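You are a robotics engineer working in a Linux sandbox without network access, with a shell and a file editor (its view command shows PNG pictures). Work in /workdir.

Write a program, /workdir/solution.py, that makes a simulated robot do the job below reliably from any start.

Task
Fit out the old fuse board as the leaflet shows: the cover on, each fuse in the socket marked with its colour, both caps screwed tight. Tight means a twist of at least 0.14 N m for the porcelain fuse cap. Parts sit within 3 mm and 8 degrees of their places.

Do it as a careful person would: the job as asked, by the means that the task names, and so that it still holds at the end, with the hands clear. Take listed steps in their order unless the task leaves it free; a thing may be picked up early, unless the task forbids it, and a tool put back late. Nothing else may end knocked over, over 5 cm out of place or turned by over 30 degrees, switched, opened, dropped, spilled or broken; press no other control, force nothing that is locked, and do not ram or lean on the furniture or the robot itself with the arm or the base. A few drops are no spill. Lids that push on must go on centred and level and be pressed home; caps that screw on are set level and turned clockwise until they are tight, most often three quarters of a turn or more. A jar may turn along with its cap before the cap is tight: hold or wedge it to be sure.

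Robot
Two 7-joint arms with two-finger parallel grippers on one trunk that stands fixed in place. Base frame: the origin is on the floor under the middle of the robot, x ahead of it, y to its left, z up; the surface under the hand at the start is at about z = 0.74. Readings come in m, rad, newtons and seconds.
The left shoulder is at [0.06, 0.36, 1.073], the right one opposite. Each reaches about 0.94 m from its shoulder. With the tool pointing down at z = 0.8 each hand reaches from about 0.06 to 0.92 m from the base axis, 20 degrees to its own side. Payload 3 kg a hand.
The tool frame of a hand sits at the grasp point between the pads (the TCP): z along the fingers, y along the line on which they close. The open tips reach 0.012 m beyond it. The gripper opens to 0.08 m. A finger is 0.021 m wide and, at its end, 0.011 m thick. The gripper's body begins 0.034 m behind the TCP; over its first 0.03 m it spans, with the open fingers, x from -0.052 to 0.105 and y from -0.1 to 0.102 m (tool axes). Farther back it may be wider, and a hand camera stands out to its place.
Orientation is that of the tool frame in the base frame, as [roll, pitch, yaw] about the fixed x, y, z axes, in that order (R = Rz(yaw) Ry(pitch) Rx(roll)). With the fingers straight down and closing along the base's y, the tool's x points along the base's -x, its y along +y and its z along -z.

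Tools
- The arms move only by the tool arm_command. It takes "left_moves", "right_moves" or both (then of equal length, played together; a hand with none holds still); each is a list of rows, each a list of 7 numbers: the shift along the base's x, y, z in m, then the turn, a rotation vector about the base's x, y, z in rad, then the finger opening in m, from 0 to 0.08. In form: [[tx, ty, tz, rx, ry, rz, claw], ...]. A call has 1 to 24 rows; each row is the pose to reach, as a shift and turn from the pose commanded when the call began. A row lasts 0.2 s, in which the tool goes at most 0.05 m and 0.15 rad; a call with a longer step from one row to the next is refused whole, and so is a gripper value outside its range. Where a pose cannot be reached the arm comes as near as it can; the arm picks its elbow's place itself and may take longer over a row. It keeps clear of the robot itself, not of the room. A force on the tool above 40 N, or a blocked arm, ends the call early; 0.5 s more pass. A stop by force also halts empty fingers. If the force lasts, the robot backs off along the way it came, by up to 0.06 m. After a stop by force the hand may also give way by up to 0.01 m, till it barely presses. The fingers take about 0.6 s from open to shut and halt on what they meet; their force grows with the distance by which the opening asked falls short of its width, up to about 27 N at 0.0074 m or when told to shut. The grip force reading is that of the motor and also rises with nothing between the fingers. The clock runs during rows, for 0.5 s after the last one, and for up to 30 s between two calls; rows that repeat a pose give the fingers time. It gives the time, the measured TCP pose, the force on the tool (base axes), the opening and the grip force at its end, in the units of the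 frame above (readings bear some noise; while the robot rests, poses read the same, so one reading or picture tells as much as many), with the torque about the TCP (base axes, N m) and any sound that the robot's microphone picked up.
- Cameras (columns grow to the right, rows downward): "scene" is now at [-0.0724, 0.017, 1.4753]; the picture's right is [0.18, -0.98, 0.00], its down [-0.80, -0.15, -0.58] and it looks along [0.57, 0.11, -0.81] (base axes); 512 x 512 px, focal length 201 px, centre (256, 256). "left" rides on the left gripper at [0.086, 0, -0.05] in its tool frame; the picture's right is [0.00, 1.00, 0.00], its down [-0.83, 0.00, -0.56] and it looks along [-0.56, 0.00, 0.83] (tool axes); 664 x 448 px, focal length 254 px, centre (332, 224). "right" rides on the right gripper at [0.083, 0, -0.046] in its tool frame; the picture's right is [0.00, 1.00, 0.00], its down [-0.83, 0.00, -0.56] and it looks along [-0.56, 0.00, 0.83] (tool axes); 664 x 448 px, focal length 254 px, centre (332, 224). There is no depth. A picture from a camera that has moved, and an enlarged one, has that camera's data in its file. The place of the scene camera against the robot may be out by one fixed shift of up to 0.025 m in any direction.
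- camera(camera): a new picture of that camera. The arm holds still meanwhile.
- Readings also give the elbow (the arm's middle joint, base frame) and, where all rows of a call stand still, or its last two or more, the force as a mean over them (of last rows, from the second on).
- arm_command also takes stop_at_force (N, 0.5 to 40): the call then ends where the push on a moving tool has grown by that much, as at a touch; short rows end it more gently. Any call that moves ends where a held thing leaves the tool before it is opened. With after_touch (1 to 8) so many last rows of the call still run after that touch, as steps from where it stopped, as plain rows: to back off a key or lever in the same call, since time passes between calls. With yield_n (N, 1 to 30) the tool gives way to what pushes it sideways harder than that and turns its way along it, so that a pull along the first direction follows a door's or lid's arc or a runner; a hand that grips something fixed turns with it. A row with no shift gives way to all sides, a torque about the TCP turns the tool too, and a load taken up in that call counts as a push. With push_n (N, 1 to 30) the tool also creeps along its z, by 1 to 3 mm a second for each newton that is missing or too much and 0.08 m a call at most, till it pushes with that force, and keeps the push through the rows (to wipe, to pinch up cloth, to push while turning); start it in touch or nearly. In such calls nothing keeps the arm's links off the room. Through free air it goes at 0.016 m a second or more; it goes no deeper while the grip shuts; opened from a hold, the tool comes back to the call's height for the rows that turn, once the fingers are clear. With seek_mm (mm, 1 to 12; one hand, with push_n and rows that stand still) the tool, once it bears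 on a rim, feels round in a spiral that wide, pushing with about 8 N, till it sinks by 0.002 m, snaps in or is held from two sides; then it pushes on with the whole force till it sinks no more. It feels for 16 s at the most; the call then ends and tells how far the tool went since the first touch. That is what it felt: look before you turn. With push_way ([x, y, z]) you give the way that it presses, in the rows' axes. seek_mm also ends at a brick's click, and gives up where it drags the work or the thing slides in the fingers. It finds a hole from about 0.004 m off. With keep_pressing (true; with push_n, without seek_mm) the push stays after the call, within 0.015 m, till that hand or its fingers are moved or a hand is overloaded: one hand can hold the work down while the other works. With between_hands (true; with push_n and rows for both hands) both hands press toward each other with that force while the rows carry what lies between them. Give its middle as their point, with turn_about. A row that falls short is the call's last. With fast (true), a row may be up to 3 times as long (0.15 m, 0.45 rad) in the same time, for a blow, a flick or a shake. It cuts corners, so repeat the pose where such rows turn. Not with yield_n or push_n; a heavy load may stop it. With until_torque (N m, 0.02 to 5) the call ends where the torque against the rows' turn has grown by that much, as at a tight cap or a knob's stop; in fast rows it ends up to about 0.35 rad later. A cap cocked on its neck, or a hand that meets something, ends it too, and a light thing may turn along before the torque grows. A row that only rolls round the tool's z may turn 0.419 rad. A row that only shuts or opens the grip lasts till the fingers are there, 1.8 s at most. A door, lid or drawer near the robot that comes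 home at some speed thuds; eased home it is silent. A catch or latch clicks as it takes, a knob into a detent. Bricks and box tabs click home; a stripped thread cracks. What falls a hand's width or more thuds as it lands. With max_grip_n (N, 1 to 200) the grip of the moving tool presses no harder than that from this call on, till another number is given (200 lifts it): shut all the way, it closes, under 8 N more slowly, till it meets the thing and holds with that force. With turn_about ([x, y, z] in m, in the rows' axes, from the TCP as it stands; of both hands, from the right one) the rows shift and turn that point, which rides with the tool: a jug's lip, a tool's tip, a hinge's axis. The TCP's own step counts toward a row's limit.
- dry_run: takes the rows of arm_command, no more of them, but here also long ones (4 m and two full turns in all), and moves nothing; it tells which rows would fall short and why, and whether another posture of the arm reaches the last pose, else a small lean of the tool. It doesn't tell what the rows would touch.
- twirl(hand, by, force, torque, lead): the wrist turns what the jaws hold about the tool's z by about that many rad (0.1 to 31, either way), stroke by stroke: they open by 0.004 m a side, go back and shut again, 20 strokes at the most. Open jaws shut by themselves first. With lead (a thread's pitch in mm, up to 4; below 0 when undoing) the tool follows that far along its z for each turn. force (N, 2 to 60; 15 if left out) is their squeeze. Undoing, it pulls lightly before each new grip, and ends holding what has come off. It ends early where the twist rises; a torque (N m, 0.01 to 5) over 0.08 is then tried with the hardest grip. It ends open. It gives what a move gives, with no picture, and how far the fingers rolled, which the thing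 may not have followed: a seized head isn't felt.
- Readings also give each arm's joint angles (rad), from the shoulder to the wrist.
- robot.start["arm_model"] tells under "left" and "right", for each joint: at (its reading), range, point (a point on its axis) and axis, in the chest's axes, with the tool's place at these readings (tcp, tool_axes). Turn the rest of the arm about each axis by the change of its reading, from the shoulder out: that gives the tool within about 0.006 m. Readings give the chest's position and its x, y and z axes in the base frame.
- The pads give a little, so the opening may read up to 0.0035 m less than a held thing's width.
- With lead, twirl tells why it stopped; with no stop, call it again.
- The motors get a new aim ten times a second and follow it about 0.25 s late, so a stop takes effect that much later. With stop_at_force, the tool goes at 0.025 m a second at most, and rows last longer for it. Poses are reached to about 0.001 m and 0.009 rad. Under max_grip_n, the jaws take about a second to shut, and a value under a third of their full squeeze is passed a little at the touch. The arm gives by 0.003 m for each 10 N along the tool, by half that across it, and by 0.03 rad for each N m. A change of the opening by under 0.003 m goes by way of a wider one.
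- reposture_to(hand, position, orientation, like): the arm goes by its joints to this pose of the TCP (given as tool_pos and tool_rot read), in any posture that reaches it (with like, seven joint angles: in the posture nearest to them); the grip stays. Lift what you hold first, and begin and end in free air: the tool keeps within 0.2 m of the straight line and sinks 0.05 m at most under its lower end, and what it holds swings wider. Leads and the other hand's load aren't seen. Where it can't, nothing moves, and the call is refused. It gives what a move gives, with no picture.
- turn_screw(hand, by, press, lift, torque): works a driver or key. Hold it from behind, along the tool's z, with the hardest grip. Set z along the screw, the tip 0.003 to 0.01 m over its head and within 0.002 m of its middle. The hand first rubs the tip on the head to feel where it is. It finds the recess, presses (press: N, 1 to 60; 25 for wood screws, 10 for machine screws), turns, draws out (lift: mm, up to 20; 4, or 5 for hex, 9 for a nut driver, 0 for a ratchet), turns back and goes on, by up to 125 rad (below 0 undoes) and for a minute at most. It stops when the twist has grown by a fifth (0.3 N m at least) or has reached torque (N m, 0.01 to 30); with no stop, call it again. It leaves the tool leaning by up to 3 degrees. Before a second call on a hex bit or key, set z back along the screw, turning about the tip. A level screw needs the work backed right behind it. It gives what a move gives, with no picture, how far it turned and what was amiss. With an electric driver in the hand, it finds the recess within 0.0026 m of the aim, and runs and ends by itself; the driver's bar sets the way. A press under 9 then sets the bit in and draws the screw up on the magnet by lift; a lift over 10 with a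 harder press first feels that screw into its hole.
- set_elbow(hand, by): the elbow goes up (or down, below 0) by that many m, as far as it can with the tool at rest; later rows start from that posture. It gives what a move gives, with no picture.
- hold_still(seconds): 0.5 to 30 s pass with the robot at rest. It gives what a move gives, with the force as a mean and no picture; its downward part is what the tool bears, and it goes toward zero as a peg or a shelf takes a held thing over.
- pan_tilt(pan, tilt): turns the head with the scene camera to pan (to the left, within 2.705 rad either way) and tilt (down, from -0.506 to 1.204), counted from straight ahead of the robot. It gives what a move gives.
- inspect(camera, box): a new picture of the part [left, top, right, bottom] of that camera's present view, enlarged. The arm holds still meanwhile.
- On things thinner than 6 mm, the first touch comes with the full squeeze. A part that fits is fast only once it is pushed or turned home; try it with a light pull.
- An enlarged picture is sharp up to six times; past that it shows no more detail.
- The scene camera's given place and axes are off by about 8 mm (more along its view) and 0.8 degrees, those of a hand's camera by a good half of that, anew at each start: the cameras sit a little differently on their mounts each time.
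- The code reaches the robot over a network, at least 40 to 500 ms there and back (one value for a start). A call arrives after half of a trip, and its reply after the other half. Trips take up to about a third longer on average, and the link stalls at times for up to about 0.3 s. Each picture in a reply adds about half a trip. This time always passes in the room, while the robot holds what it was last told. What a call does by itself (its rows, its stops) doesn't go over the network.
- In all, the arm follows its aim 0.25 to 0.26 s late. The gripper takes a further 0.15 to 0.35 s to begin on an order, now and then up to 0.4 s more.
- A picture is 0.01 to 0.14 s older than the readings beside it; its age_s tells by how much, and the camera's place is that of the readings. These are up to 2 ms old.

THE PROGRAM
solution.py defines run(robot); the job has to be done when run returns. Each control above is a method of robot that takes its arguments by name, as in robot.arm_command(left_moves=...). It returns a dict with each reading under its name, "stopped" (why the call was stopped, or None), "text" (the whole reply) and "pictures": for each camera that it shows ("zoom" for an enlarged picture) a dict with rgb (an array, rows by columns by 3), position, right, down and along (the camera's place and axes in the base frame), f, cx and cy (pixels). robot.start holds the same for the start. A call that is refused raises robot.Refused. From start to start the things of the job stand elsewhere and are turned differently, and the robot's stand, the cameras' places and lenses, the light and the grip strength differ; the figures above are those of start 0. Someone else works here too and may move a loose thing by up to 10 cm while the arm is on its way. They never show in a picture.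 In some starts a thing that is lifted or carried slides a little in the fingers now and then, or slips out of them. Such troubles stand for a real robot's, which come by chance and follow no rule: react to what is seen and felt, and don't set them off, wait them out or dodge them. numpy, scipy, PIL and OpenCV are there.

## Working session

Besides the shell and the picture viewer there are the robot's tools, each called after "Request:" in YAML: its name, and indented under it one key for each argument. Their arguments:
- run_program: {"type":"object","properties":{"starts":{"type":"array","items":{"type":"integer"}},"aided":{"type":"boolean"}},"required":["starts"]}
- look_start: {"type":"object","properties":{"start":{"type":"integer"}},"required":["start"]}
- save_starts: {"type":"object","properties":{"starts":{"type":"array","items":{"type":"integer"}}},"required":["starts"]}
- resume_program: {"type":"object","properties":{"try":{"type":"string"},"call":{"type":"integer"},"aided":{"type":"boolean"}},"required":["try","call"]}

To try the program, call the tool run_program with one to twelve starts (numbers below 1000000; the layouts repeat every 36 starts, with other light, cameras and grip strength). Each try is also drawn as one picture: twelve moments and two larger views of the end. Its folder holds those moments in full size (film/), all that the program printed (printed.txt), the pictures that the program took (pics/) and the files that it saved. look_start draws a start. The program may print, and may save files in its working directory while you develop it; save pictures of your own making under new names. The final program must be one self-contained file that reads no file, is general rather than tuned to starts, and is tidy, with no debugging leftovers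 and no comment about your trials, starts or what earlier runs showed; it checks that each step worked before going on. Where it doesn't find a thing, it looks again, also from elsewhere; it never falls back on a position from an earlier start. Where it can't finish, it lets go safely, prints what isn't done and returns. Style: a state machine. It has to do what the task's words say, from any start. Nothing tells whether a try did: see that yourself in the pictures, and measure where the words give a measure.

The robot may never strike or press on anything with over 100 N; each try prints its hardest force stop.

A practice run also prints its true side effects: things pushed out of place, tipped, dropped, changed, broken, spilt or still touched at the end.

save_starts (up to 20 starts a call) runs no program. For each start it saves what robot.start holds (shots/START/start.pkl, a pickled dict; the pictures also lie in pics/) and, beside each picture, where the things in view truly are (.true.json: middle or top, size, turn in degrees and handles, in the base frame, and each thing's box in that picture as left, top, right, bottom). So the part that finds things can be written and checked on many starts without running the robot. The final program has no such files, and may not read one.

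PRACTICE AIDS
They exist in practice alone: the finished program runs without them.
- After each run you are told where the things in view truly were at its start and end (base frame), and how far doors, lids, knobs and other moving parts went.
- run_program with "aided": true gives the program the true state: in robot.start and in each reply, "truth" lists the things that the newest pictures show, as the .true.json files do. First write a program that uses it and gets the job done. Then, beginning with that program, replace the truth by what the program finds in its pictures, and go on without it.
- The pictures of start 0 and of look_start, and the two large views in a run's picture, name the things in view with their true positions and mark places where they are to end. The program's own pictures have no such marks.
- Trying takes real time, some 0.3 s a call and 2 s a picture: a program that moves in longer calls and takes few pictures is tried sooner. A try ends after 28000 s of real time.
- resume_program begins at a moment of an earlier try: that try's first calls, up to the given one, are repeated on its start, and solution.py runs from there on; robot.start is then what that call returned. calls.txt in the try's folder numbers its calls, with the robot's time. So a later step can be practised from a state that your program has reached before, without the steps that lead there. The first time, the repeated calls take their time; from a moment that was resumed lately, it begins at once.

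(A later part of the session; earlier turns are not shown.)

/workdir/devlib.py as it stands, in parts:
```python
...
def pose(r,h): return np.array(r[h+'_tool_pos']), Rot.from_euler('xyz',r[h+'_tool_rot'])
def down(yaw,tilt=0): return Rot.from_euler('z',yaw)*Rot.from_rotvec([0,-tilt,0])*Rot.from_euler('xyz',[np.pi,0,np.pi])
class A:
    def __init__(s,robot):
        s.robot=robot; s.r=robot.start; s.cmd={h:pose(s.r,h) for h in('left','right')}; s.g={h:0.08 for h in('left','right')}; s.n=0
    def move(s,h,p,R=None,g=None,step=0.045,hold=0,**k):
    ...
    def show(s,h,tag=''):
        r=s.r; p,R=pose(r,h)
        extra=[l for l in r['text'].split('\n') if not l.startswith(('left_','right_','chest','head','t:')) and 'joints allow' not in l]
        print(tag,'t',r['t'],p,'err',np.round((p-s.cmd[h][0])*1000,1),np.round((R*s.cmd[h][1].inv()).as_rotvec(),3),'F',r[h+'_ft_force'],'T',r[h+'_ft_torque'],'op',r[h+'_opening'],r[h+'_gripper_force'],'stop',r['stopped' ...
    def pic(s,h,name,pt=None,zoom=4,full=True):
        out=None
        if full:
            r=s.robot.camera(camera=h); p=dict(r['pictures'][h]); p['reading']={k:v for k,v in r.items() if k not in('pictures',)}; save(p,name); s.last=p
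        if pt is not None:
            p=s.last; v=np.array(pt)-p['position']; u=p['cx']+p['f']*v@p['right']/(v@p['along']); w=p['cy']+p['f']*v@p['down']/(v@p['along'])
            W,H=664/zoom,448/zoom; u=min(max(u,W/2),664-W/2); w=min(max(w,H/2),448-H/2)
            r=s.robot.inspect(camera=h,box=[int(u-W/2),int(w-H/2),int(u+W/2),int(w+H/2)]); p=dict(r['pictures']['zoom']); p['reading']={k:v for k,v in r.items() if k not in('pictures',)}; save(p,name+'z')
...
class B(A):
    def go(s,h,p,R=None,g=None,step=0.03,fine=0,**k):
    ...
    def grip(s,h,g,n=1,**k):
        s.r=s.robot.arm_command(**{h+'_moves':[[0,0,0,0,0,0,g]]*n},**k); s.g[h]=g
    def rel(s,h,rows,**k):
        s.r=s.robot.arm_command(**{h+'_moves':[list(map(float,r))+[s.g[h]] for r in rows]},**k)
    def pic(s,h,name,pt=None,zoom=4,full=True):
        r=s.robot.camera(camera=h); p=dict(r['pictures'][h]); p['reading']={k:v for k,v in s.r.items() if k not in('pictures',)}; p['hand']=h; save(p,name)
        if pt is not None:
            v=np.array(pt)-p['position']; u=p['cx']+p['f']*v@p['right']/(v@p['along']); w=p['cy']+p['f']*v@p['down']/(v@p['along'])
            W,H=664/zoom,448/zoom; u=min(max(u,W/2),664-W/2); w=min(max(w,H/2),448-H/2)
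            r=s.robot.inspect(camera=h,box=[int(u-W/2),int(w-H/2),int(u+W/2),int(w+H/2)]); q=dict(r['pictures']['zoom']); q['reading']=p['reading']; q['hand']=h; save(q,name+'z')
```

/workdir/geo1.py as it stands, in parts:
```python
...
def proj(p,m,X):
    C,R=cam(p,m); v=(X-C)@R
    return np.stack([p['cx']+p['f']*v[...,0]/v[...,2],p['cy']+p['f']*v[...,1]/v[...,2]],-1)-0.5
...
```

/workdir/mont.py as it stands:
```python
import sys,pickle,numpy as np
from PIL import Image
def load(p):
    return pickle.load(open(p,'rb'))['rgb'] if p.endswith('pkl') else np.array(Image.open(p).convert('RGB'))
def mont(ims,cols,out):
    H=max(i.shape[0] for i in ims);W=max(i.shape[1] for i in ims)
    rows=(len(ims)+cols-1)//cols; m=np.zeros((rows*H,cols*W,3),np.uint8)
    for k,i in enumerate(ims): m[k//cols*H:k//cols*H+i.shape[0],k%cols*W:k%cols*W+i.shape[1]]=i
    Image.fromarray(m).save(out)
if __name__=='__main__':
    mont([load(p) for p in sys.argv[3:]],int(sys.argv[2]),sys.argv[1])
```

View /workdir/pics/m1.png

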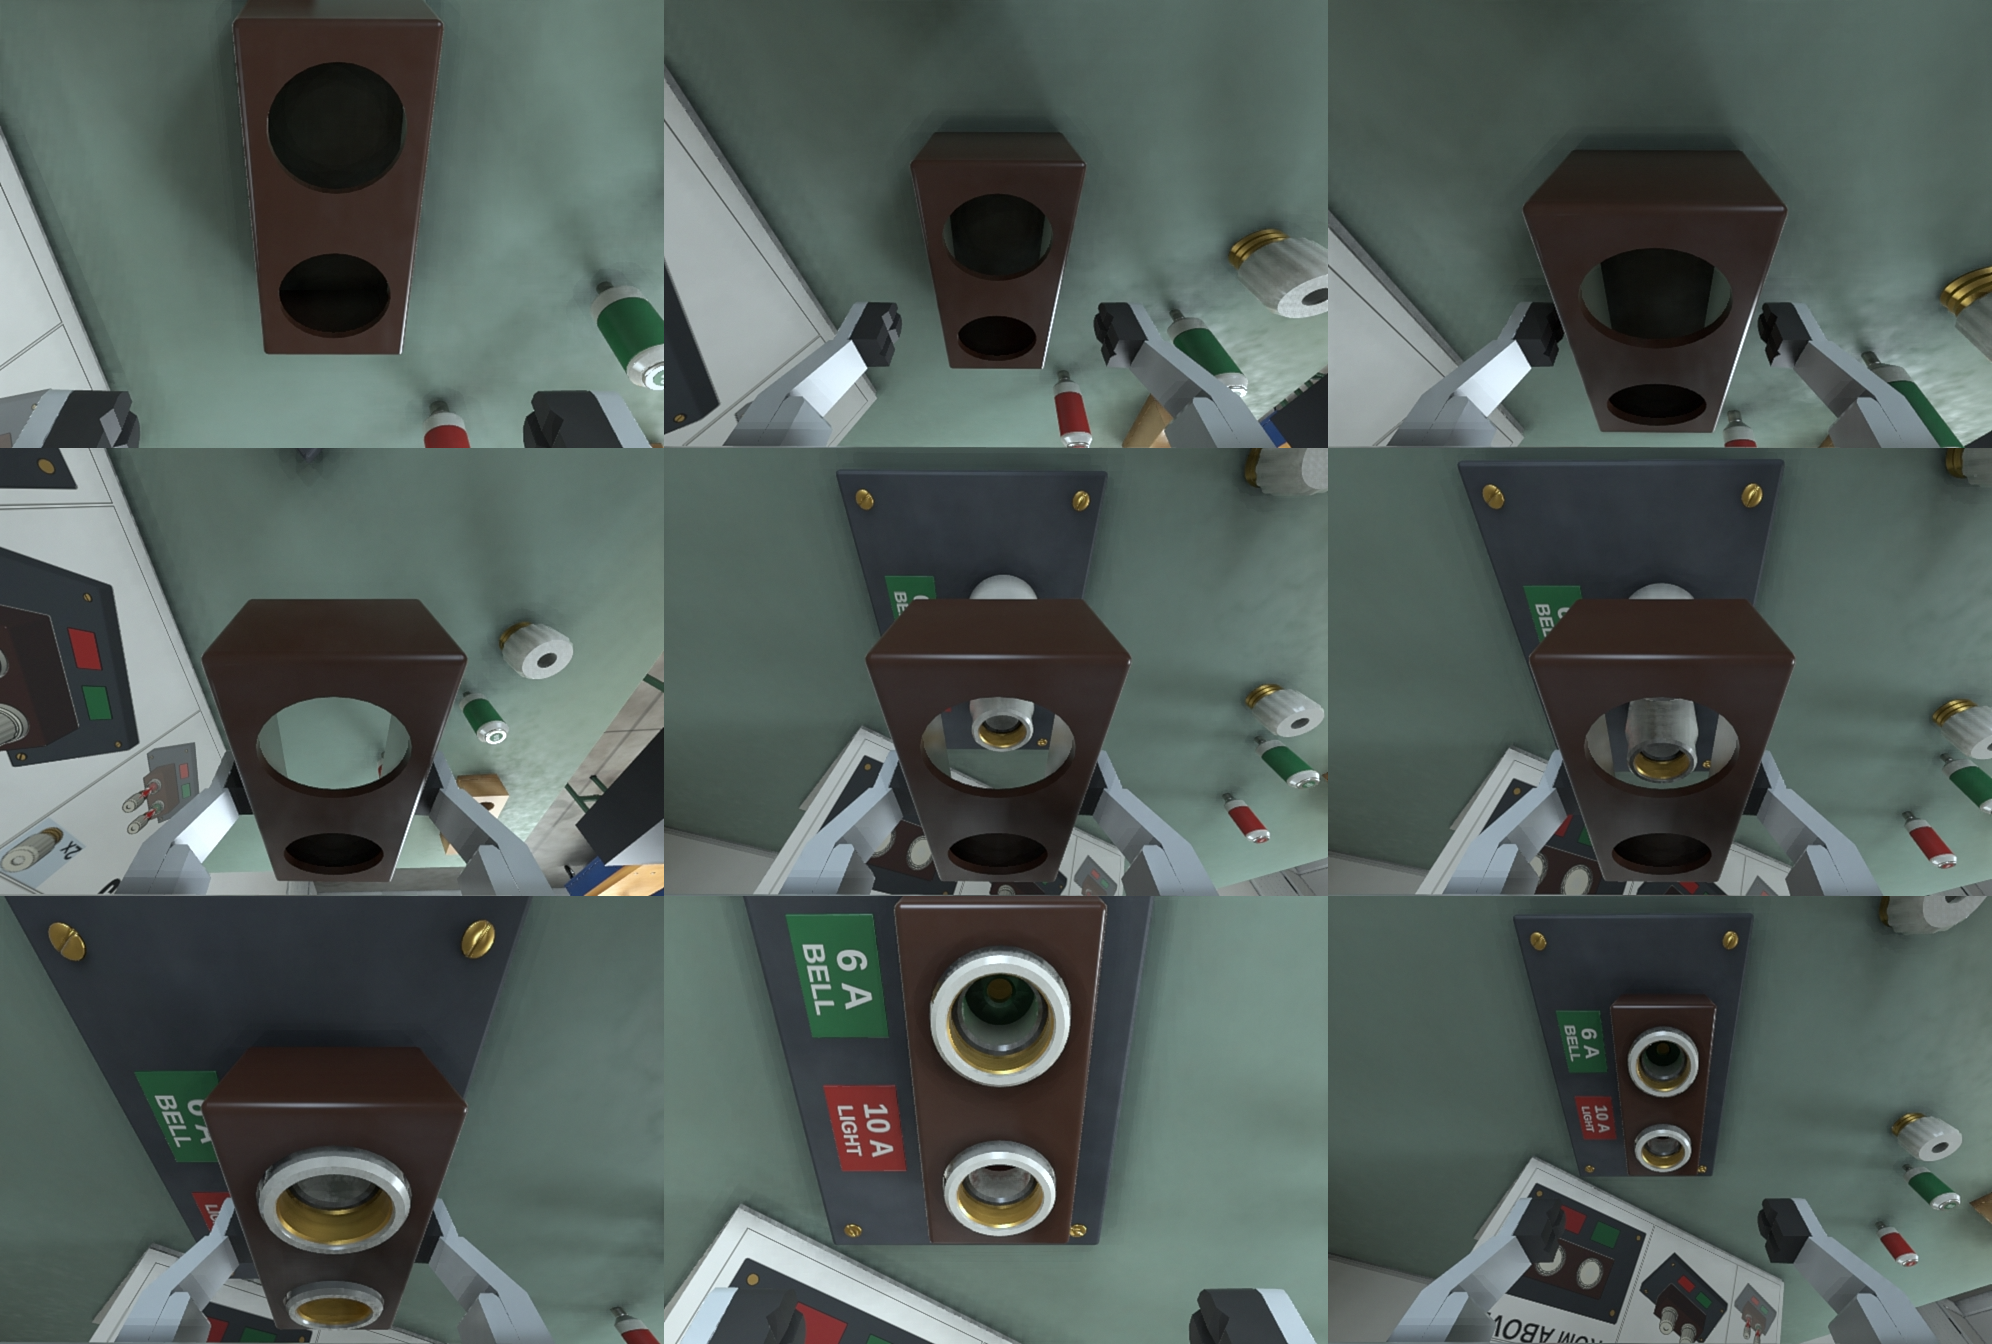

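View /workdir/pics/m2.png

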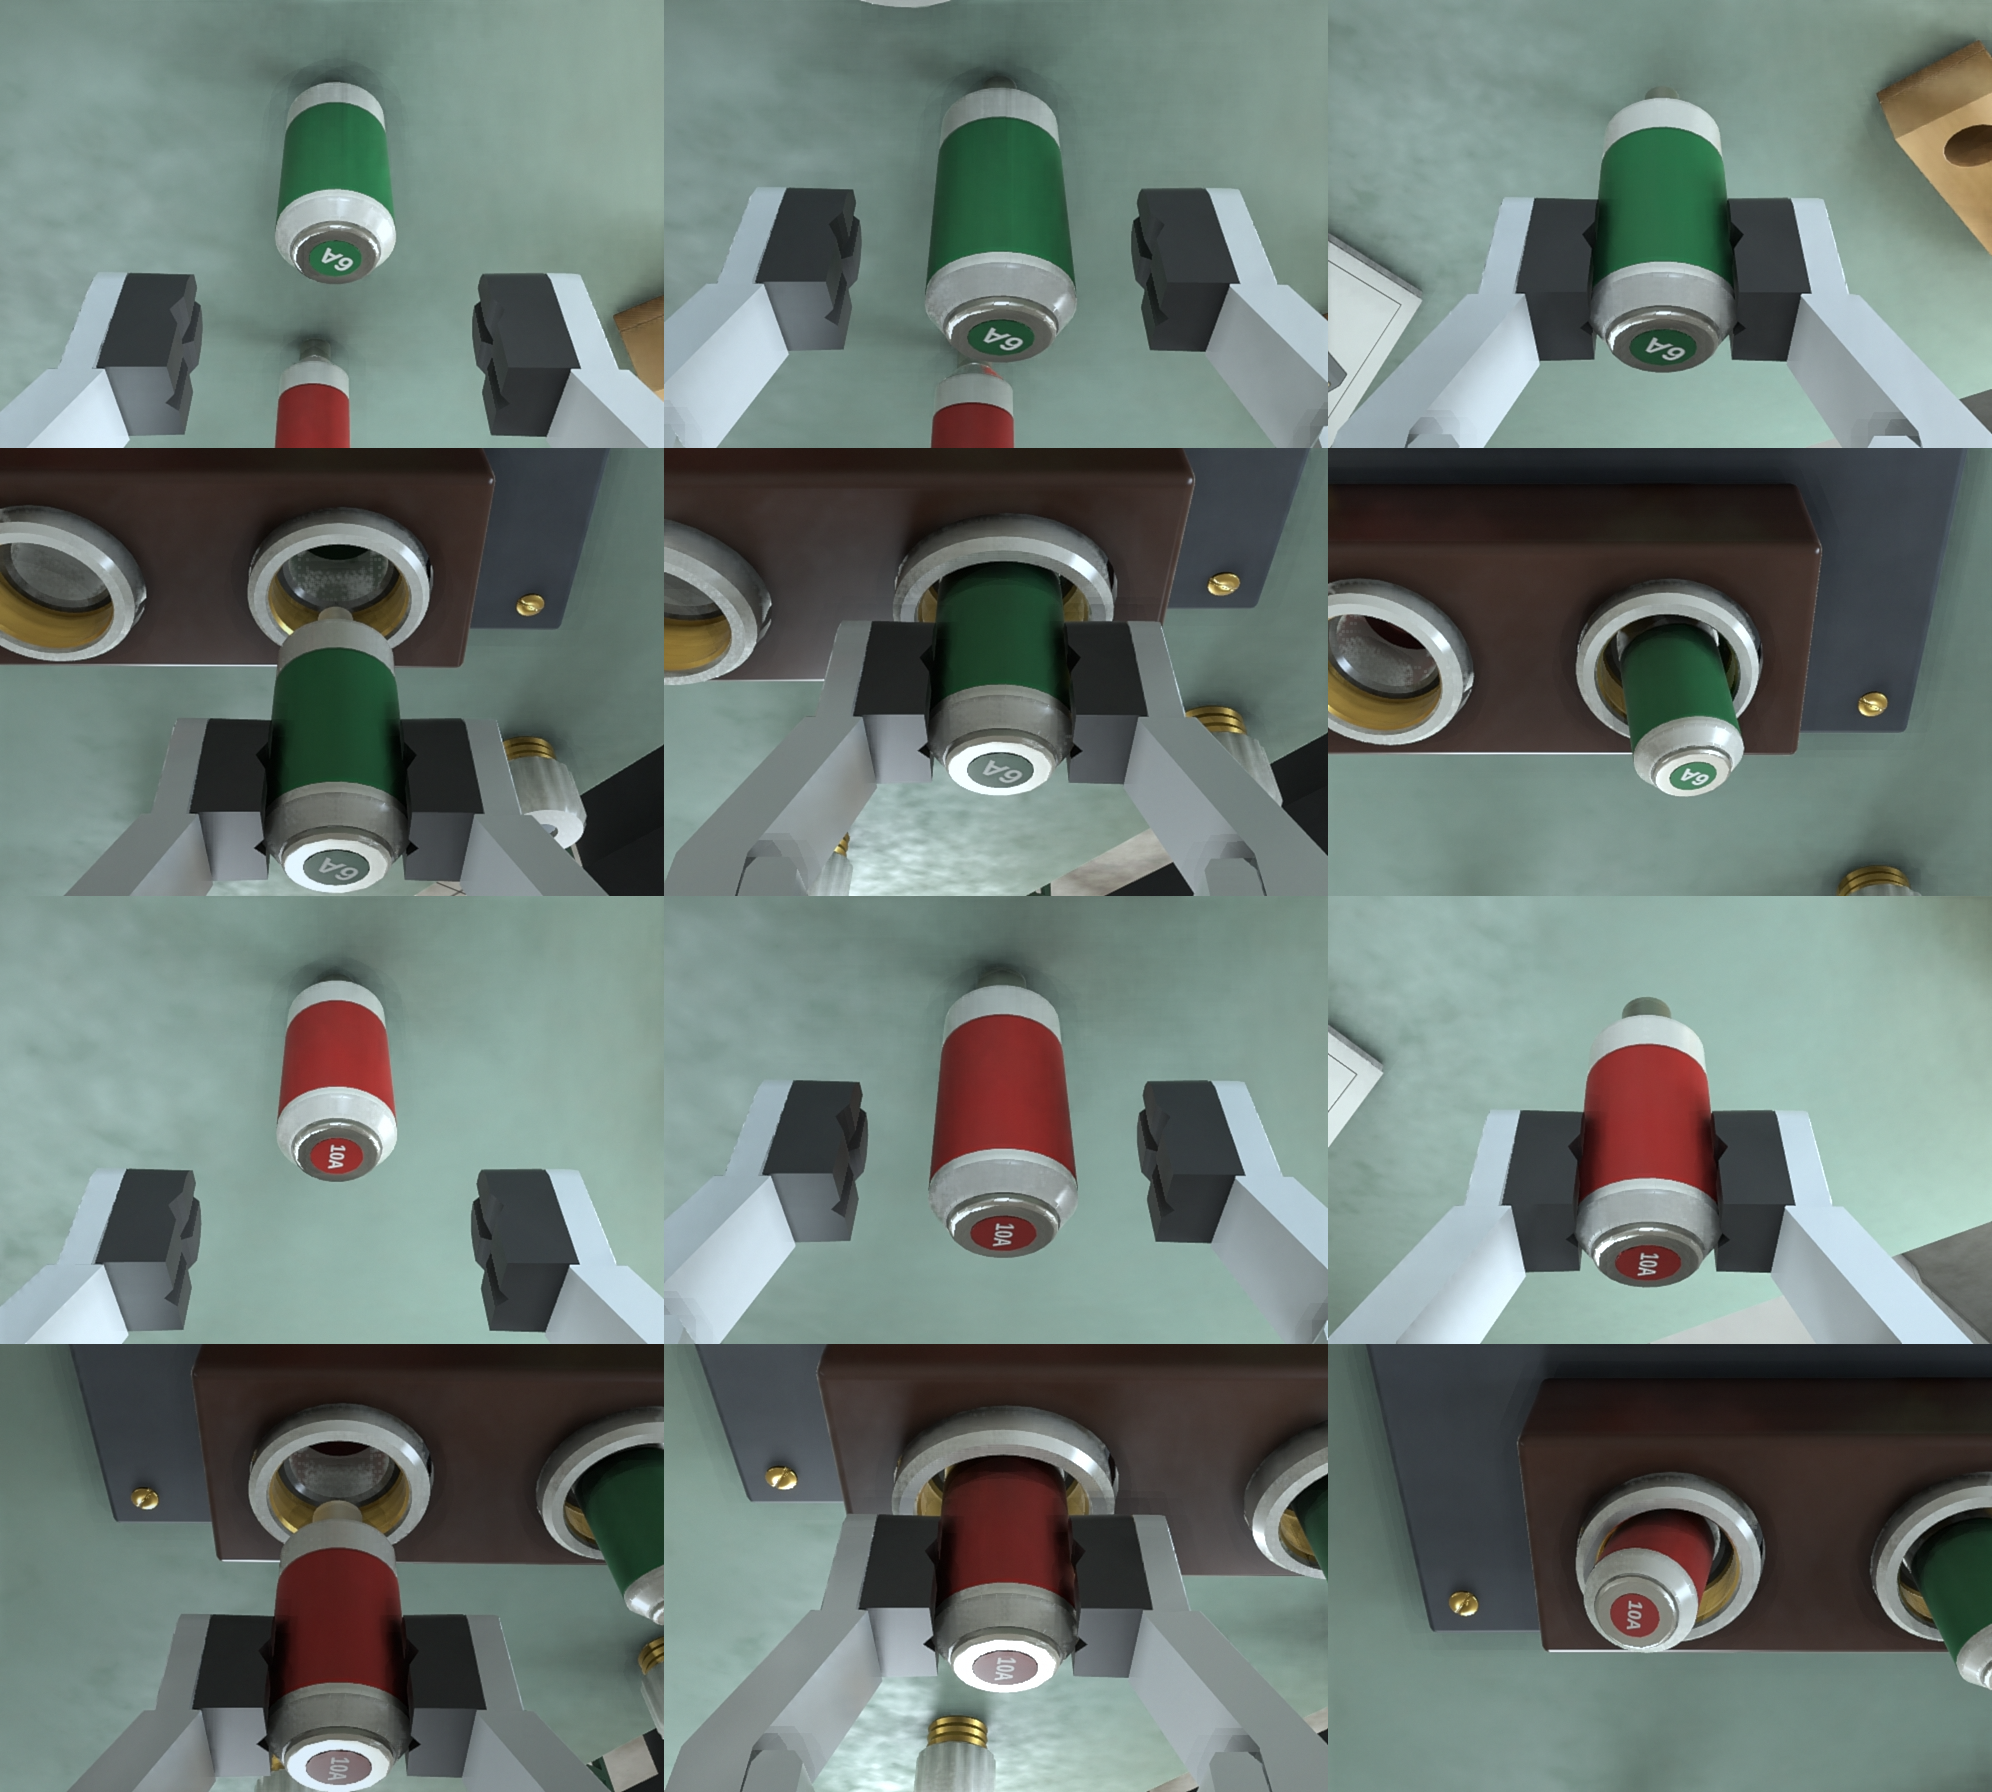

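```bash
cd /workdir && cat runs/008_start17/calls.txt | tr '\n' ';'
```

```text
1 2.6 s arm_command;2 5.0 s arm_command;3 6.8 s arm_command;4 6.9 s camera;5 7.1 s inspect;6 8.4 s arm_command;7 9.3 s arm_command;8 10.1 s arm_command;9 10.2 s camera;10 12.1 s arm_command;11 12.2 s camera;12 14.1 s arm_command;13 15.6 s arm_command;14 15.7 s camera;15 18.0 s arm_command;16 18.1 s camera;17 19.0 s arm_command;18 19.8 s arm_command;19 20.6 s arm_command;20 21.4 s arm_command;21 22.2 s arm_command;22 23.0 s arm_command;23 23.8 s arm_command;24 23.9 s camera;25 27.3 s arm_command;26 27.4 s camera;27 28.7 s arm_command;28 30.1 s arm_command;29 30.2 s camera;30 30.4 s inspect;31 33.0 s arm_command;32 34.2 s arm_command;33 35.0 s arm_command;34 35.8 s arm_command;35 35.9 s camera;36 36.1 s inspect;37 38.0 s arm_command;38 38.8 s arm_command;39 39.6 s arm_command;40 40.4 s arm_command;41 41.2 s arm_command;42 42.0 s arm_command;43 42.8 s arm_command;44 42.9 s camera;45 43.0 s inspect;46 44.8 s arm_command;47 46.2 s arm_command;48 46.3 s camera;49 46.5 s inspect;50 49.5 s arm_command;51 50.5 s arm_command;52 51.3 s arm_command;53 52.1 s arm_command;54 52.2 s camera;55 52.3 s inspect;56 54.9 s arm_command;57 55.0 s camera;58 55.1 s inspect;59 56.4 s arm_command;60 57.4 s arm_command;61 57.5 s camera;62 57.7 s inspect;63 61.0 s arm_command;64 62.3 s arm_command;65 63.1 s arm_command;66 63.9 s arm_command;67 64.7 s arm_command;68 65.5 s arm_command;69 66.3 s arm_command;70 67.1 s arm_command;71 67.2 s camera;72 67.4 s inspect;73 69.2 s arm_command;74 70.0 s arm_command;75 70.8 s arm_command;76 71.6 s arm_command;77 72.4 s arm_command;78 73.2 s arm_command;79 74.0 s arm_command;80 74.1 s camera;81 74.3 s inspect;82 76.1 s arm_command;83 77.6 s arm_command;84 77.7 s camera;85 78.1 s inspect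;86 81.0 s arm_command;87 81.8 s arm_command;88 82.6 s arm_command;89 82.7 s camera;90 82.8 s inspect;91 85.5 s arm_command;92 85.6 s camera;93 85.8 s inspect;94 87.0 s arm_command;95 88.2 s arm_command;96 88.3 s camera;97 88.5 s inspect;
```

```bash
cd /workdir && cat > geo3.py <<'E'
from geo1 import *
from mont import mont
m=np.load('m17r.npy')
def L(n): return pickle.load(open(f'runs/{n}.pkl','rb'))
def draw(p,m,c,rings,col=(255,0,255),crop=None,s=3):
    im=cv2.resize(p['rgb'],None,fx=s,fy=s,interpolation=cv2.INTER_CUBIC)
    a=np.linspace(0,2*np.pi,60); allp=[]
    for r,z in rings:
        X=np.stack([c[0]+r*1e-3*np.cos(a),c[1]+r*1e-3*np.sin(a),0*a+c[2]+z*1e-3],1)
        uv=(proj(p,m,X)+0.5)*s-0.5; allp.append(uv)
        for u in uv: cv2.circle(im,(int(round(u[0])),int(round(u[1]))),1,col,-1)
    q=np.vstack(allp); lo=np.maximum(q.min(0)-30,0).astype(int); hi=(q.max(0)+30).astype(int)
    return np.ascontiguousarray(im[lo[1]:hi[1],lo[0]:hi[0]])
if __name__=='__main__':
    fuse=[(3,0),(3,6),(11,9.5),(11,15),(11,39),(11,44),(8,47.5),(7,50),(4.2,50)]
    cap=[(13.3,0),(13.3,10),(16.5,10.5),(17,29),(14.5,33),(5,33)]
    sock=[(22,20),(22,47),(19,53),(19,61.5),(17.5,63),(14.3,63),(14.3,52),(11.7,50)]
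    Rb=Rot.from_euler('z',36.2,degrees=True); c=np.array([0.5411,-0.1781,0.74])
    z=np.zeros(6)
    ims=[draw(L('008_start17/g1z'),m,[0.466,0.102,0.74],fuse,s=2),draw(L('008_start17/r1z'),m,[0.535,0.178,0.74],fuse,s=2),
      draw(L('005_start17/b_cz'),m,c+Rb.apply([-0.031,0.016,0]),sock),draw(L('005_start17/b_az'),m,c+Rb.apply([-0.031,0.016,0]),sock),
      draw(L('008_start17/g3z'),m,c+Rb.apply([-0.031,0.016,0]),sock[2:]),draw(L('005_start17/b_bz'),m,c+Rb.apply([0.031,0.016,0]),sock[2:]+[(4,24)],s=4)]
    mont(ims,3,'pics/m1.png')
E
python3 geo3.py
```

```text
(no output)
```

View /workdir/pics/m1.png

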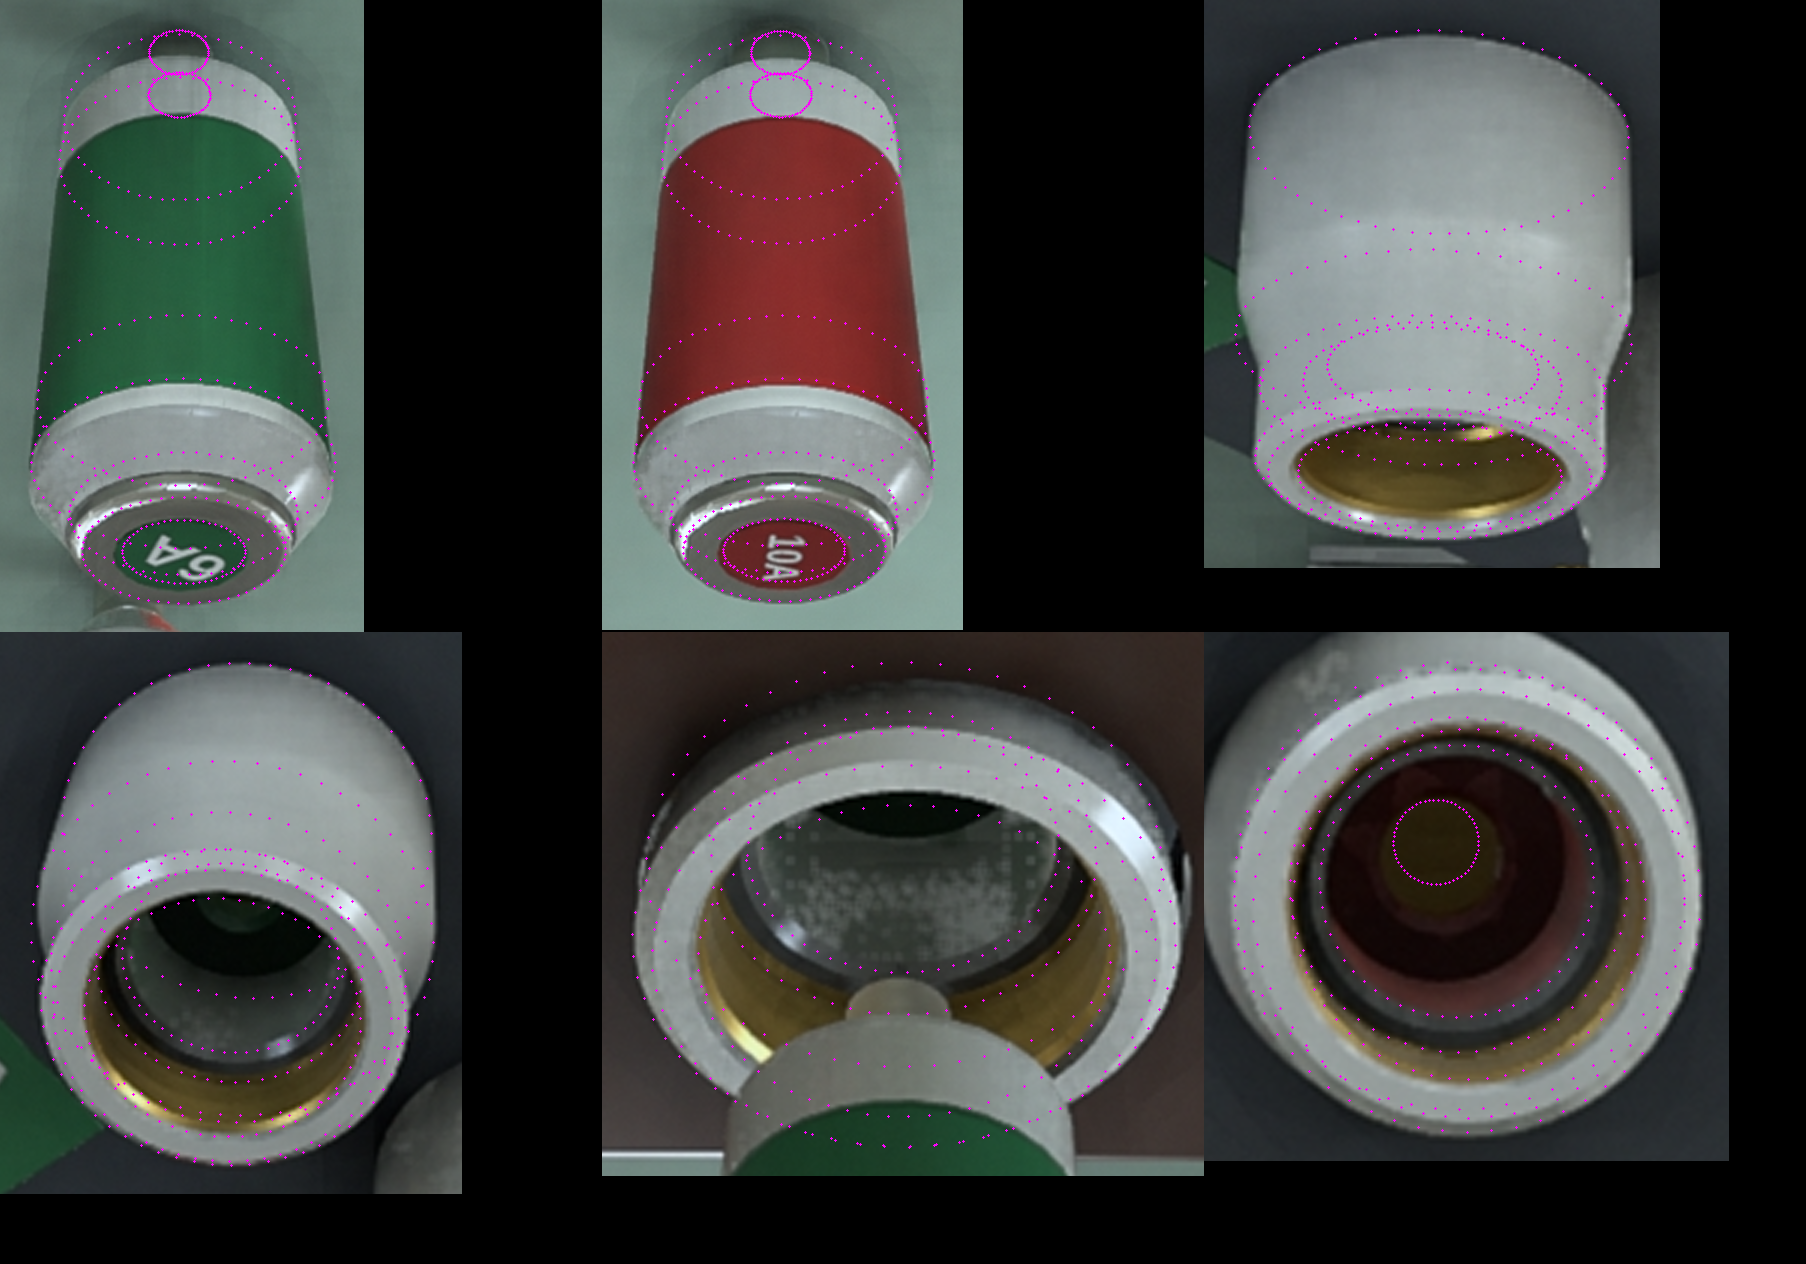

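```bash
cd /workdir && sed -i "s/,'stop',r\['stopped'\],extra)/,extra and ' '.join(extra)[:260].replace('the commanded pose now lies on the row','').replace('the force on the tool changed by as much as was asked','FORCE'))/" devlib.py && cat > body.py <<'E'
def run(robot):
    a=B(robot); h='right'; Z=np.array([0,0,1.])
    a.r=robot.hold_still(seconds=0.5); a.cmd[h]=(pose(a.r,h)[0],down(0.9)); a.g[h]=0.045
E
sed -i 's/        s.robot=robot; s.r=robot.start;/        s.robot=robot; s.r=robot.start if "left_tool_pos" in robot.start else robot.hold_still(seconds=0.5);/' devlib.py
cat >> body.py <<'E'
    by=np.radians(36.2); Rb=Rot.from_euler('z',by); bc=np.array([0.5411,-0.1781,0])
    f=np.array([0.466,0.102,0]); sx=-0.031
    a.go(h,f+0.787*Z,fine=0.0005,step=0.005); a.show(h,'down')
    a.grip(h,0); a.show(h,'grip')
    a.go(h,f+0.88*Z); a.show(h,'lift')
    t=bc+Rb.apply([sx,0.016,0])
    a.go(h,t+0.88*Z,down(by+np.pi/2))
    a.go(h,t+0.85*Z,fine=0.0005); a.show(h,'hover'); a.pic(h,'g3',t+0.82*Z,2.5)
    for off in [(0,0),(0,0),(1,0),(-1,0),(0,1),(0,-1),(1.7,0),(-1.7,0),(0,1.7),(0,-1.7)]:
        o=np.r_[off,0]*1e-3
        a.go(h,t+o+0.831*Z,fine=0.0004); a.cmd[h]=(t+0.831*Z,a.cmd[h][1]); a.show(h,f'{off}')
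        a.rel(h,[[0,0,-0.002*i,0,0,0] for i in range(1,10)],stop_at_force=4); a.show(h,'    put')
    for off in [(2,0),(-2,0),(0,2)]:
        o=np.r_[off,0]*1e-3
        a.go(h,t+o+0.829*Z,fine=0.0006); a.cmd[h]=(t+0.829*Z,a.cmd[h][1]); a.show(h,f'{off}')
        a.rel(h,[[0,0,0,0,0,0]]*10,push_n=6,seek_mm=3); a.show(h,'    seek')
    for off in [(2,0),(-2,0),(0,2)]:
        o=np.r_[off,0]*1e-3
        a.go(h,t+o+0.829*Z,fine=0.0006); a.cmd[h]=(t+0.829*Z,a.cmd[h][1]); a.show(h,f'{off}')
        a.rel(h,[[0,0,0,0,0,0]]*12,push_n=6,yield_n=1); a.show(h,'    yield')
    a.pic(h,'g4',t+0.82*Z,2.5)
    a.grip(h,0.03); a.show(h,'open')
    a.go(h,t+0.88*Z); a.pic(h,'g5',t+0.8*Z,3)
E
cat devlib.py body.py > solution.py
```

```text
(no output)
```

Request:
resume_program:
  try: "008_start17"
  call: 34

```text
start 17: the program ran to its end; ended at 156 s after 99 calls; force stops 0; side effects: none; picture: runs/009_start17/film.png
truly, at the start (base frame, m): slate fuse board middle [0.541, -0.178, 0.771], turned 36.0 degrees; two-hole fuse cover middle [0.579, 0.035, 0.758], turned 85.0 degrees; red bottle fuse middle [0.535, 0.178, 0.765], turned 46.0 degrees; green bottle fuse middle [0.466, 0.102, 0.765], turned -76.0 degrees; porcelain fuse cap middle [0.439, 0.049, 0.756], turned 120.0 degrees; porcelain fuse cap middle [0.363, -0.117, 0.756], turned 146.0 degrees; blue bottle fuse middle [0.43, 0.295, 0.771], turned 90.0 degrees; wooden fuse stand middle [0.43, 0.295, 0.753], turned -90.0 degrees; fuse board leaflet middle [0.788, -0.014, 0.873], turned -93.0 degrees; porcelain switch insert middle [0.44, -0.48, 0.764], turned -65.0 degrees; knurled brass ring middle [0.57, -0.53, 0.744], turned 90.0 degrees
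truly, at the end (base frame, m): slate fuse board middle [0.541, -0.178, 0.771], turned 36.0 degrees; two-hole fuse cover middle [0.531, -0.166, 0.779], turned 36.0 degrees; red bottle fuse middle [0.535, 0.178, 0.765], turned 46.0 degrees; green bottle fuse middle [0.506, -0.184, 0.794], turned -1.0 degrees; porcelain fuse cap middle [0.439, 0.049, 0.756], turned 120.0 degrees; porcelain fuse cap middle [0.363, -0.117, 0.756], turned 146.0 degrees; blue bottle fuse middle [0.43, 0.295, 0.771], turned 90.0 degrees; wooden fuse stand middle [0.43, 0.295, 0.753], turned -90.0 degrees; fuse board leaflet middle [0.788, -0.014, 0.873], turned -93.0 degrees; porcelain switch insert middle [0.44, -0.48, 0.764], turned -65.0 degrees
as far along as the tool got
(2, 0) t 107.9 [ 0.5091 -0.1834  0.8293] err [2.5 0.1 0.3] [ 0.004 -0.003 -0.   ] F [0.2, 0.0, -0.3] T [0.02, -0.03, 0.01] op 0.0195 44.8 []
    seek t 113.2 [ 0.5072 -0.1837  0.8162] err [  0.6  -0.2 -12.8] [ 0.004  0.01  -0.002] F [-0.2, -0.4, 0.3] T [-0.01, 0.04, 0.0] op 0.0195 43.8 the right tool went since the first touch: [-0.0017, -0.0001, -0.0103] stopped in row 10 (right hand): it sank and bears again, or is held from two sides; the commanded pose is now the measured one
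(-2, 0) t 114.0 [ 0.5047 -0.1831  0.8295] err [-1.9  0.4  0.5] [ 0.001  0.    -0.002] F [0.4, 0.1, -0.6] T [0.05, 0.04, -0.02] op 0.0195 43.9 []
    seek t 126.2 [ 0.5061 -0.1848  0.8163] err [ -0.5  -1.3 -12.7] [0.019 0.001 0.014] F [0.5, 0.8, -0.4] T [0.02, -0.01, -0.02] op 0.0195 44.2 the right tool went since the first touch: [0.0003, -0.0016, 0.0001] stopped in row 10 (right hand): it sank and bears again, or is held from two sides; the commanded pose is now the measured one
(0, 2) t 127.8 [ 0.5063 -0.1811  0.8294] err [-0.3  2.4  0.4] [ 0.001  0.002 -0.003] F [-0.6, -0.6, 0.2] T [0.0, -0.03, -0.03] op 0.0195 43.9 []
    seek t 133.4 [ 0.5062 -0.1831  0.8163] err [ -0.4   0.4 -12.7] [-0.007  0.001 -0.003] F [0.6, -0.2, -0.2] T [0.0, -0.03, 0.03] op 0.0195 43.6 the right tool went since the first touch: [-0.0003, -0.002, -0.0104] stopped in row 10 (right hand): it sank and bears again, or is held from two sides; the commanded pose is now the measured one
(2, 0) t 135.2 [ 0.5087 -0.183   0.8296] err [2.1 0.5 0.6] [ 0.003 -0.    -0.004] F [0.5, 0.2, -0.7] T [-0.01, -0.01, -0.02] op 0.0195 43.9 []
    yield t 138.2 [ 0.5066 -0.1841  0.8205] err [-0.  -0.6 -8.5] [ 0.003 -0.    -0.004] F [-0.2, 0.1, 0.2] T [-0.02, 0.02, 0.03] op 0.0195 44.2 []
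(-2, 0) t 143.8 [ 0.5052 -0.1836  0.8285] err [-1.4 -0.1 -0.5] [ 0.003 -0.    -0.003] F [-0.4, 0.5, 0.0] T [-0.03, -0.03, -0.02] op 0.0195 44.4 []
    yield t 146.8 [ 0.5059 -0.1836  0.8162] err [ -0.7  -0.1 -12.8] [ 0.001 -0.001 -0.003] F [1.8, -0.7, 4.0] T [0.0, -0.02, 0.02] op 0.0195 44.1 []
(0, 2) t 150.0 [ 0.5066 -0.1813  0.8285] err [-0.   2.2 -0.5] [ 0.001  0.002 -0.003] F [-0.1, -0.4, 0.0] T [0.0, -0.01, 0.0] op 0.0195 44.1 []
    yield t 153.0 [ 0.5066 -0.1831  0.825 ] err [-0.   0.4 -4. ] [-0.     0.    -0.003] F [-0.1, -1.4, 4.3] T [-0.04, 0.02, 0.02] op 0.0195 43.9 []
open t 154.6 [ 0.5059 -0.1834  0.8227] err [-0.7  0.1 -6.3] [0.002 0.001 0.005] F [0.8, -0.1, 0.3] T [-0.01, 0.0, 0.0] op 0.0296 0.1 []
```

```bash
cd /workdir && R=$(ls -d runs/* | tail -1); echo $R; cat $R/printed.txt | sed 's/  */ /g'; python3 mont.py pics/m2.png 3 $R/g?z.pkl
```

```text
runs/009_start17
down t 42.9 [0.466 0.1019 0.7871] err [ 0. -0.1 0.1] [ 0.004 0.002 -0.003] F [-0.1, 0.4, -0.6] T [0.01, 0.01, -0.02] op 0.045 0.0 []
grip t 44.6 [0.4662 0.102 0.7871] err [0.2 0. 0.1] [0.003 0.001 0.005] F [0.3, 0.5, -0.6] T [0.03, -0.04, -0.02] op 0.0195 44.1 []
lift t 46.2 [0.4658 0.1011 0.8791] err [-0.2 -0.9 -0.9] [-0.002 -0.001 -0.004] F [0.1, 0.8, 0.2] T [0.02, 0.01, -0.02] op 0.0195 44.2 []
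hover t 51.6 [ 0.5071 -0.1834 0.8498] err [ 0.5 0.1 -0.2] [-0.002 -0.006 0.004] F [0.1, -0.2, -0.6] T [0.0, -0.03, 0.02] op 0.0195 43.9 []
(0, 0) t 53.5 [ 0.5064 -0.1835 0.831 ] err [-0.2 -0. 0. ] [0.001 0.002 0.004] F [-0.3, 0.6, -0.2] T [-0.01, 0.06, 0.01] op 0.0195 43.6 []
 put t 56.0 [ 0.5062 -0.1828 0.8163] err [ -0.4 0.7 -14.7] [-0.001 0.004 0.004] F [-0.8, -0.4, -0.9] T [-0.05, -0.03, -0.01] op 0.0195 44.6 stopped in row 9 (right hand): FORCE; 's line, as far along as the tool got
(0, 0) t 61.6 [ 0.5072 -0.1834 0.8314] err [0.6 0.1 0.4] [-0. 0.004 -0.005] F [0.1, -0.3, -0.3] T [-0.01, -0.03, 0.02] op 0.0195 44.5 []
 put t 63.2 [ 0.5072 -0.1829 0.8254] err [ 0.6 0.6 -5.6] [-0. 0.004 -0.005] F [0.1, -0.1, 0.7] T [-0.04, 0.05, -0.02] op 0.0195 43.9 stopped in row 5 (right hand): FORCE; 's line, as far along as the tool got
(1, 0) t 68.8 [ 0.5076 -0.1832 0.8308] err [ 1. 0.3 -0.2] [-0.002 -0.004 0.002] F [-0.3, -0.2, -0.3] T [0.02, -0.02, -0.01] op 0.0195 43.9 []
 put t 70.3 [ 0.508 -0.1826 0.8264] err [ 1.4 0.9 -4.6] [-0.002 -0.004 0.002] F [0.3, 0.4, -1.0] T [0.03, 0.0, 0.01] op 0.0195 43.6 stopped in row 5 (right hand): FORCE; 's line, as far along as the tool got
(-1, 0) t 72.0 [ 0.5056 -0.1833 0.8308] err [-1. 0.2 -0.2] [-0.001 -0.003 0.002] F [0.4, 0.0, 0.4] T [0.02, -0.01, 0.04] op 0.0195 44.2 []
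 put t 73.7 [ 0.5061 -0.1837 0.8251] err [-0.5 -0.2 -5.9] [-0.001 -0.003 0.002] F [-0.5, -0.5, -0.5] T [0.0, 0.0, -0.02] op 0.0195 44.0 stopped in row 5 (right hand): FORCE; 's line, as far along as the tool got
(0, 1) t 79.5 [ 0.5062 -0.1825 0.8309] err [-0.4 1. -0.1] [ 0.005 0.002 -0.005] F [0.5, -0.1, -1.4] T [0.02, -0.03, -0.01] op 0.0195 44.0 []
 put t 81.7 [ 0.5068 -0.1831 0.8202] err [ 0.2 0.4 -10.8] [ 0.004 0.002 -0.005] F [-0.4, 0.3, 0.4] T [0.0, 0.04, 0.01] op 0.0195 43.9 stopped in row 8 (right hand): FORCE; 's line, as far along as the tool got
(0, -1) t 82.5 [ 0.5066 -0.1845 0.8304] err [-0. -1. -0.6] [0.004 0.003 0.003] F [-0.2, 1.1, 0.2] T [0.03, 0.02, 0.0] op 0.0195 44.4 []
 put t 85.0 [ 0.5064 -0.184 0.8166] err [ -0.2 -0.5 -14.4] [0.004 0.003 0.003] F [0.4, 0.3, 0.0] T [0.03, 0.01, -0.03] op 0.0195 44.1 stopped in row 9 (right hand): FORCE; 's line, as far along as the tool got
(1.7, 0) t 90.6 [ 0.5085 -0.1841 0.8307] err [ 1.9 -0.6 -0.3] [-0.001 -0.002 -0. ] F [-0.1, -0.1, -0.8] T [0.01, 0.0, 0.0] op 0.0195 44.4 []
 put t 92.0 [ 0.5081 -0.1846 0.8265] err [ 1.5 -1.1 -4.5] [-0.001 -0.002 -0. ] F [-0.1, 0.4, -0.2] T [0.01, 0.01, 0.02] op 0.0195 44.0 stopped in row 4 (right hand): FORCE; 's line, as far along as the tool got
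(-1.7, 0) t 93.7 [ 0.5053 -0.1835 0.8313] err [-1.3 -0. 0.3] [-0.001 -0.002 -0. ] F [0.0, 0.2, -0.4] T [0.02, 0.0, 0.05] op 0.0195 43.3 []
 put t 95.9 [ 0.5057 -0.1832 0.8192] err [ -0.9 0.3 -11.8] [ 0.001 -0.008 0. ] F [0.8, 1.7, 0.0] T [0.0, -0.02, 0.02] op 0.0195 44.3 stopped in row 8 (right hand): FORCE; 's line, as far along as the tool got
(0, 1.7) t 98.3 [ 0.5066 -0.1814 0.8314] err [-0. 2.1 0.4] [-0.001 0.007 -0. ] F [-0.1, 0.2, 0.0] T [-0.01, 0.02, -0.01] op 0.0195 43.8 []
 put t 99.9 [ 0.5073 -0.183 0.8251] err [ 0.7 0.5 -5.9] [-0.001 0.007 -0. ] F [-0.2, -1.0, 0.6] T [-0.01, 0.02, 0.01] op 0.0195 43.7 stopped in row 5 (right hand): FORCE; 's line, as far along as the tool got
(0, -1.7) t 105.5 [ 0.508 -0.1853 0.8311] err [ 1.4 -1.8 0.1] [-0.004 -0.001 -0. ] F [0.4, -1.2, -0.1] T [-0.02, 0.05, -0.04] op 0.0195 43.7 []
 put t 107.1 [ 0.507 -0.1855 0.8269] err [ 0.4 -2. -4.1] [-0.004 -0.001 -0. ] F [-0.7, -0.6, 1.1] T [0.04, 0.01, 0.0] op 0.0195 43.9 stopped in row 5 (right hand): FORCE; 's line, as far along as the tool got
(2, 0) t 107.9 [ 0.5091 -0.1834 0.8293] err [2.5 0.1 0.3] [ 0.004 -0.003 -0. ] F [0.2, 0.0, -0.3] T [0.02, -0.03, 0.01] op 0.0195 44.8 []
 seek t 113.2 [ 0.5072 -0.1837 0.8162] err [ 0.6 -0.2 -12.8] [ 0.004 0.01 -0.002] F [-0.2, -0.4, 0.3] T [-0.01, 0.04, 0.0] op 0.0195 43.8 the right tool went since the first touch: [-0.0017, -0.0001, -0.0103] stopped in row 10 (right hand): it sank and bears again, or is held from two sides; the commanded pose is now the measured one
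(-2, 0) t 114.0 [ 0.5047 -0.1831 0.8295] err [-1.9 0.4 0.5] [ 0.001 0. -0.002] F [0.4, 0.1, -0.6] T [0.05, 0.04, -0.02] op 0.0195 43.9 []
 seek t 126.2 [ 0.5061 -0.1848 0.8163] err [ -0.5 -1.3 -12.7] [0.019 0.001 0.014] F [0.5, 0.8, -0.4] T [0.02, -0.01, -0.02] op 0.0195 44.2 the right tool went since the first touch: [0.0003, -0.0016, 0.0001] stopped in row 10 (right hand): it sank and bears again, or is held from two sides; the commanded pose is now the measured one
(0, 2) t 127.8 [ 0.5063 -0.1811 0.8294] err [-0.3 2.4 0.4] [ 0.001 0.002 -0.003] F [-0.6, -0.6, 0.2] T [0.0, -0.03, -0.03] op 0.0195 43.9 []
 seek t 133.4 [ 0.5062 -0.1831 0.8163] err [ -0.4 0.4 -12.7] [-0.007 0.001 -0.003] F [0.6, -0.2, -0.2] T [0.0, -0.03, 0.03] op 0.0195 43.6 the right tool went since the first touch: [-0.0003, -0.002, -0.0104] stopped in row 10 (right hand): it sank and bears again, or is held from two sides; the commanded pose is now the measured one
(2, 0) t 135.2 [ 0.5087 -0.183 0.8296] err [2.1 0.5 0.6] [ 0.003 -0. -0.004] F [0.5, 0.2, -0.7] T [-0.01, -0.01, -0.02] op 0.0195 43.9 []
 yield t 138.2 [ 0.5066 -0.1841 0.8205] err [-0. -0.6 -8.5] [ 0.003 -0. -0.004] F [-0.2, 0.1, 0.2] T [-0.02, 0.02, 0.03] op 0.0195 44.2 []
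(-2, 0) t 143.8 [ 0.5052 -0.1836 0.8285] err [-1.4 -0.1 -0.5] [ 0.003 -0. -0.003] F [-0.4, 0.5, 0.0] T [-0.03, -0.03, -0.02] op 0.0195 44.4 []
 yield t 146.8 [ 0.5059 -0.1836 0.8162] err [ -0.7 -0.1 -12.8] [ 0.001 -0.001 -0.003] F [1.8, -0.7, 4.0] T [0.0, -0.02, 0.02] op 0.0195 44.1 []
(0, 2) t 150.0 [ 0.5066 -0.1813 0.8285] err [-0. 2.2 -0.5] [ 0.001 0.002 -0.003] F [-0.1, -0.4, 0.0] T [0.0, -0.01, 0.0] op 0.0195 44.1 []
 yield t 153.0 [ 0.5066 -0.1831 0.825 ] err [-0. 0.4 -4. ] [-0. 0. -0.003] F [-0.1, -1.4, 4.3] T [-0.04, 0.02, 0.02] op 0.0195 43.9 []
open t 154.6 [ 0.5059 -0.1834 0.8227] err [-0.7 0.1 -6.3] [0.002 0.001 0.005] F [0.8, -0.1, 0.3] T [-0.01, 0.0, 0.0] op 0.0296 0.1 []
```

```bash
cd /workdir && cat > body.py <<'E'
def run(robot):
    a=B(robot); h='right'; Z=np.array([0,0,1.])
    by=np.radians(36.2); Rb=Rot.from_euler('z',by); bc=np.array([0.5411,-0.1781,0])
    f=np.array([0.535,0.178,0]); sx=0.031
    a.go(h,f+0.88*Z,down(0.9),g=0.045)
    a.go(h,f+0.81*Z,fine=0.001)
    a.go(h,f+0.787*Z,fine=0.0007,step=0.005); a.show(h,'down')
    a.grip(h,0); a.show(h,'grip')
    a.go(h,f+0.88*Z); a.show(h,'lift')
    t=bc+Rb.apply([sx,0.016,0])
    a.go(h,t+0.88*Z,down(by+np.pi/2))
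    a.go(h,t+0.85*Z,fine=0.001)
    a.go(h,t+0.831*Z,fine=0.0005,step=0.005); a.show(h,'hover')
    a.rel(h,[[0,0,-0.002*i,0,0,0] for i in range(1,10)],stop_at_force=4); a.show(h,'    put')
    for i in range(3):
        if pose(a.r,h)[0][2]<0.8175: break
        a.rel(h,[[0,0,0,0,0,0]]*4,push_n=6,seek_mm=2); a.show(h,'    seek')
    a.grip(h,0.03); a.show(h,'open')
    a.go(h,t+0.88*Z); a.pic(h,'r5',t+0.8*Z,3)
    f=np.array([0.439,0.049,0]); sx=-0.031
    a.go(h,f+0.88*Z,down(-0.3),g=0.055); a.pic(h,'k0',f+0.76*Z,4)
    a.go(h,f+0.80*Z,fine=0.001); a.pic(h,'k1',f+0.76*Z,3)
    a.go(h,f+0.770*Z,fine=0.0007,step=0.005); a.show(h,'down'); a.pic(h,'k2',f+0.76*Z,2.5)
    a.grip(h,0); a.show(h,'grip')
    a.go(h,f+0.88*Z); a.show(h,'lift'); a.pic(h,'k3',f+0.87*Z,2.5)
    t=bc+Rb.apply([sx,0.016,0])
    a.go(h,t+0.88*Z,down(by+np.pi/2))
    a.go(h,t+0.855*Z,fine=0.0005); a.show(h,'hover'); a.pic(h,'k4',t+0.83*Z,2.5)
    a.rel(h,[[0,0,-0.002*i,0,0,0] for i in range(1,20)],stop_at_force=4); a.show(h,'    put'); a.pic(h,'k5',t+0.82*Z,2.5)
E
cat devlib.py body.py > solution.py
```

```text
(no output)
```

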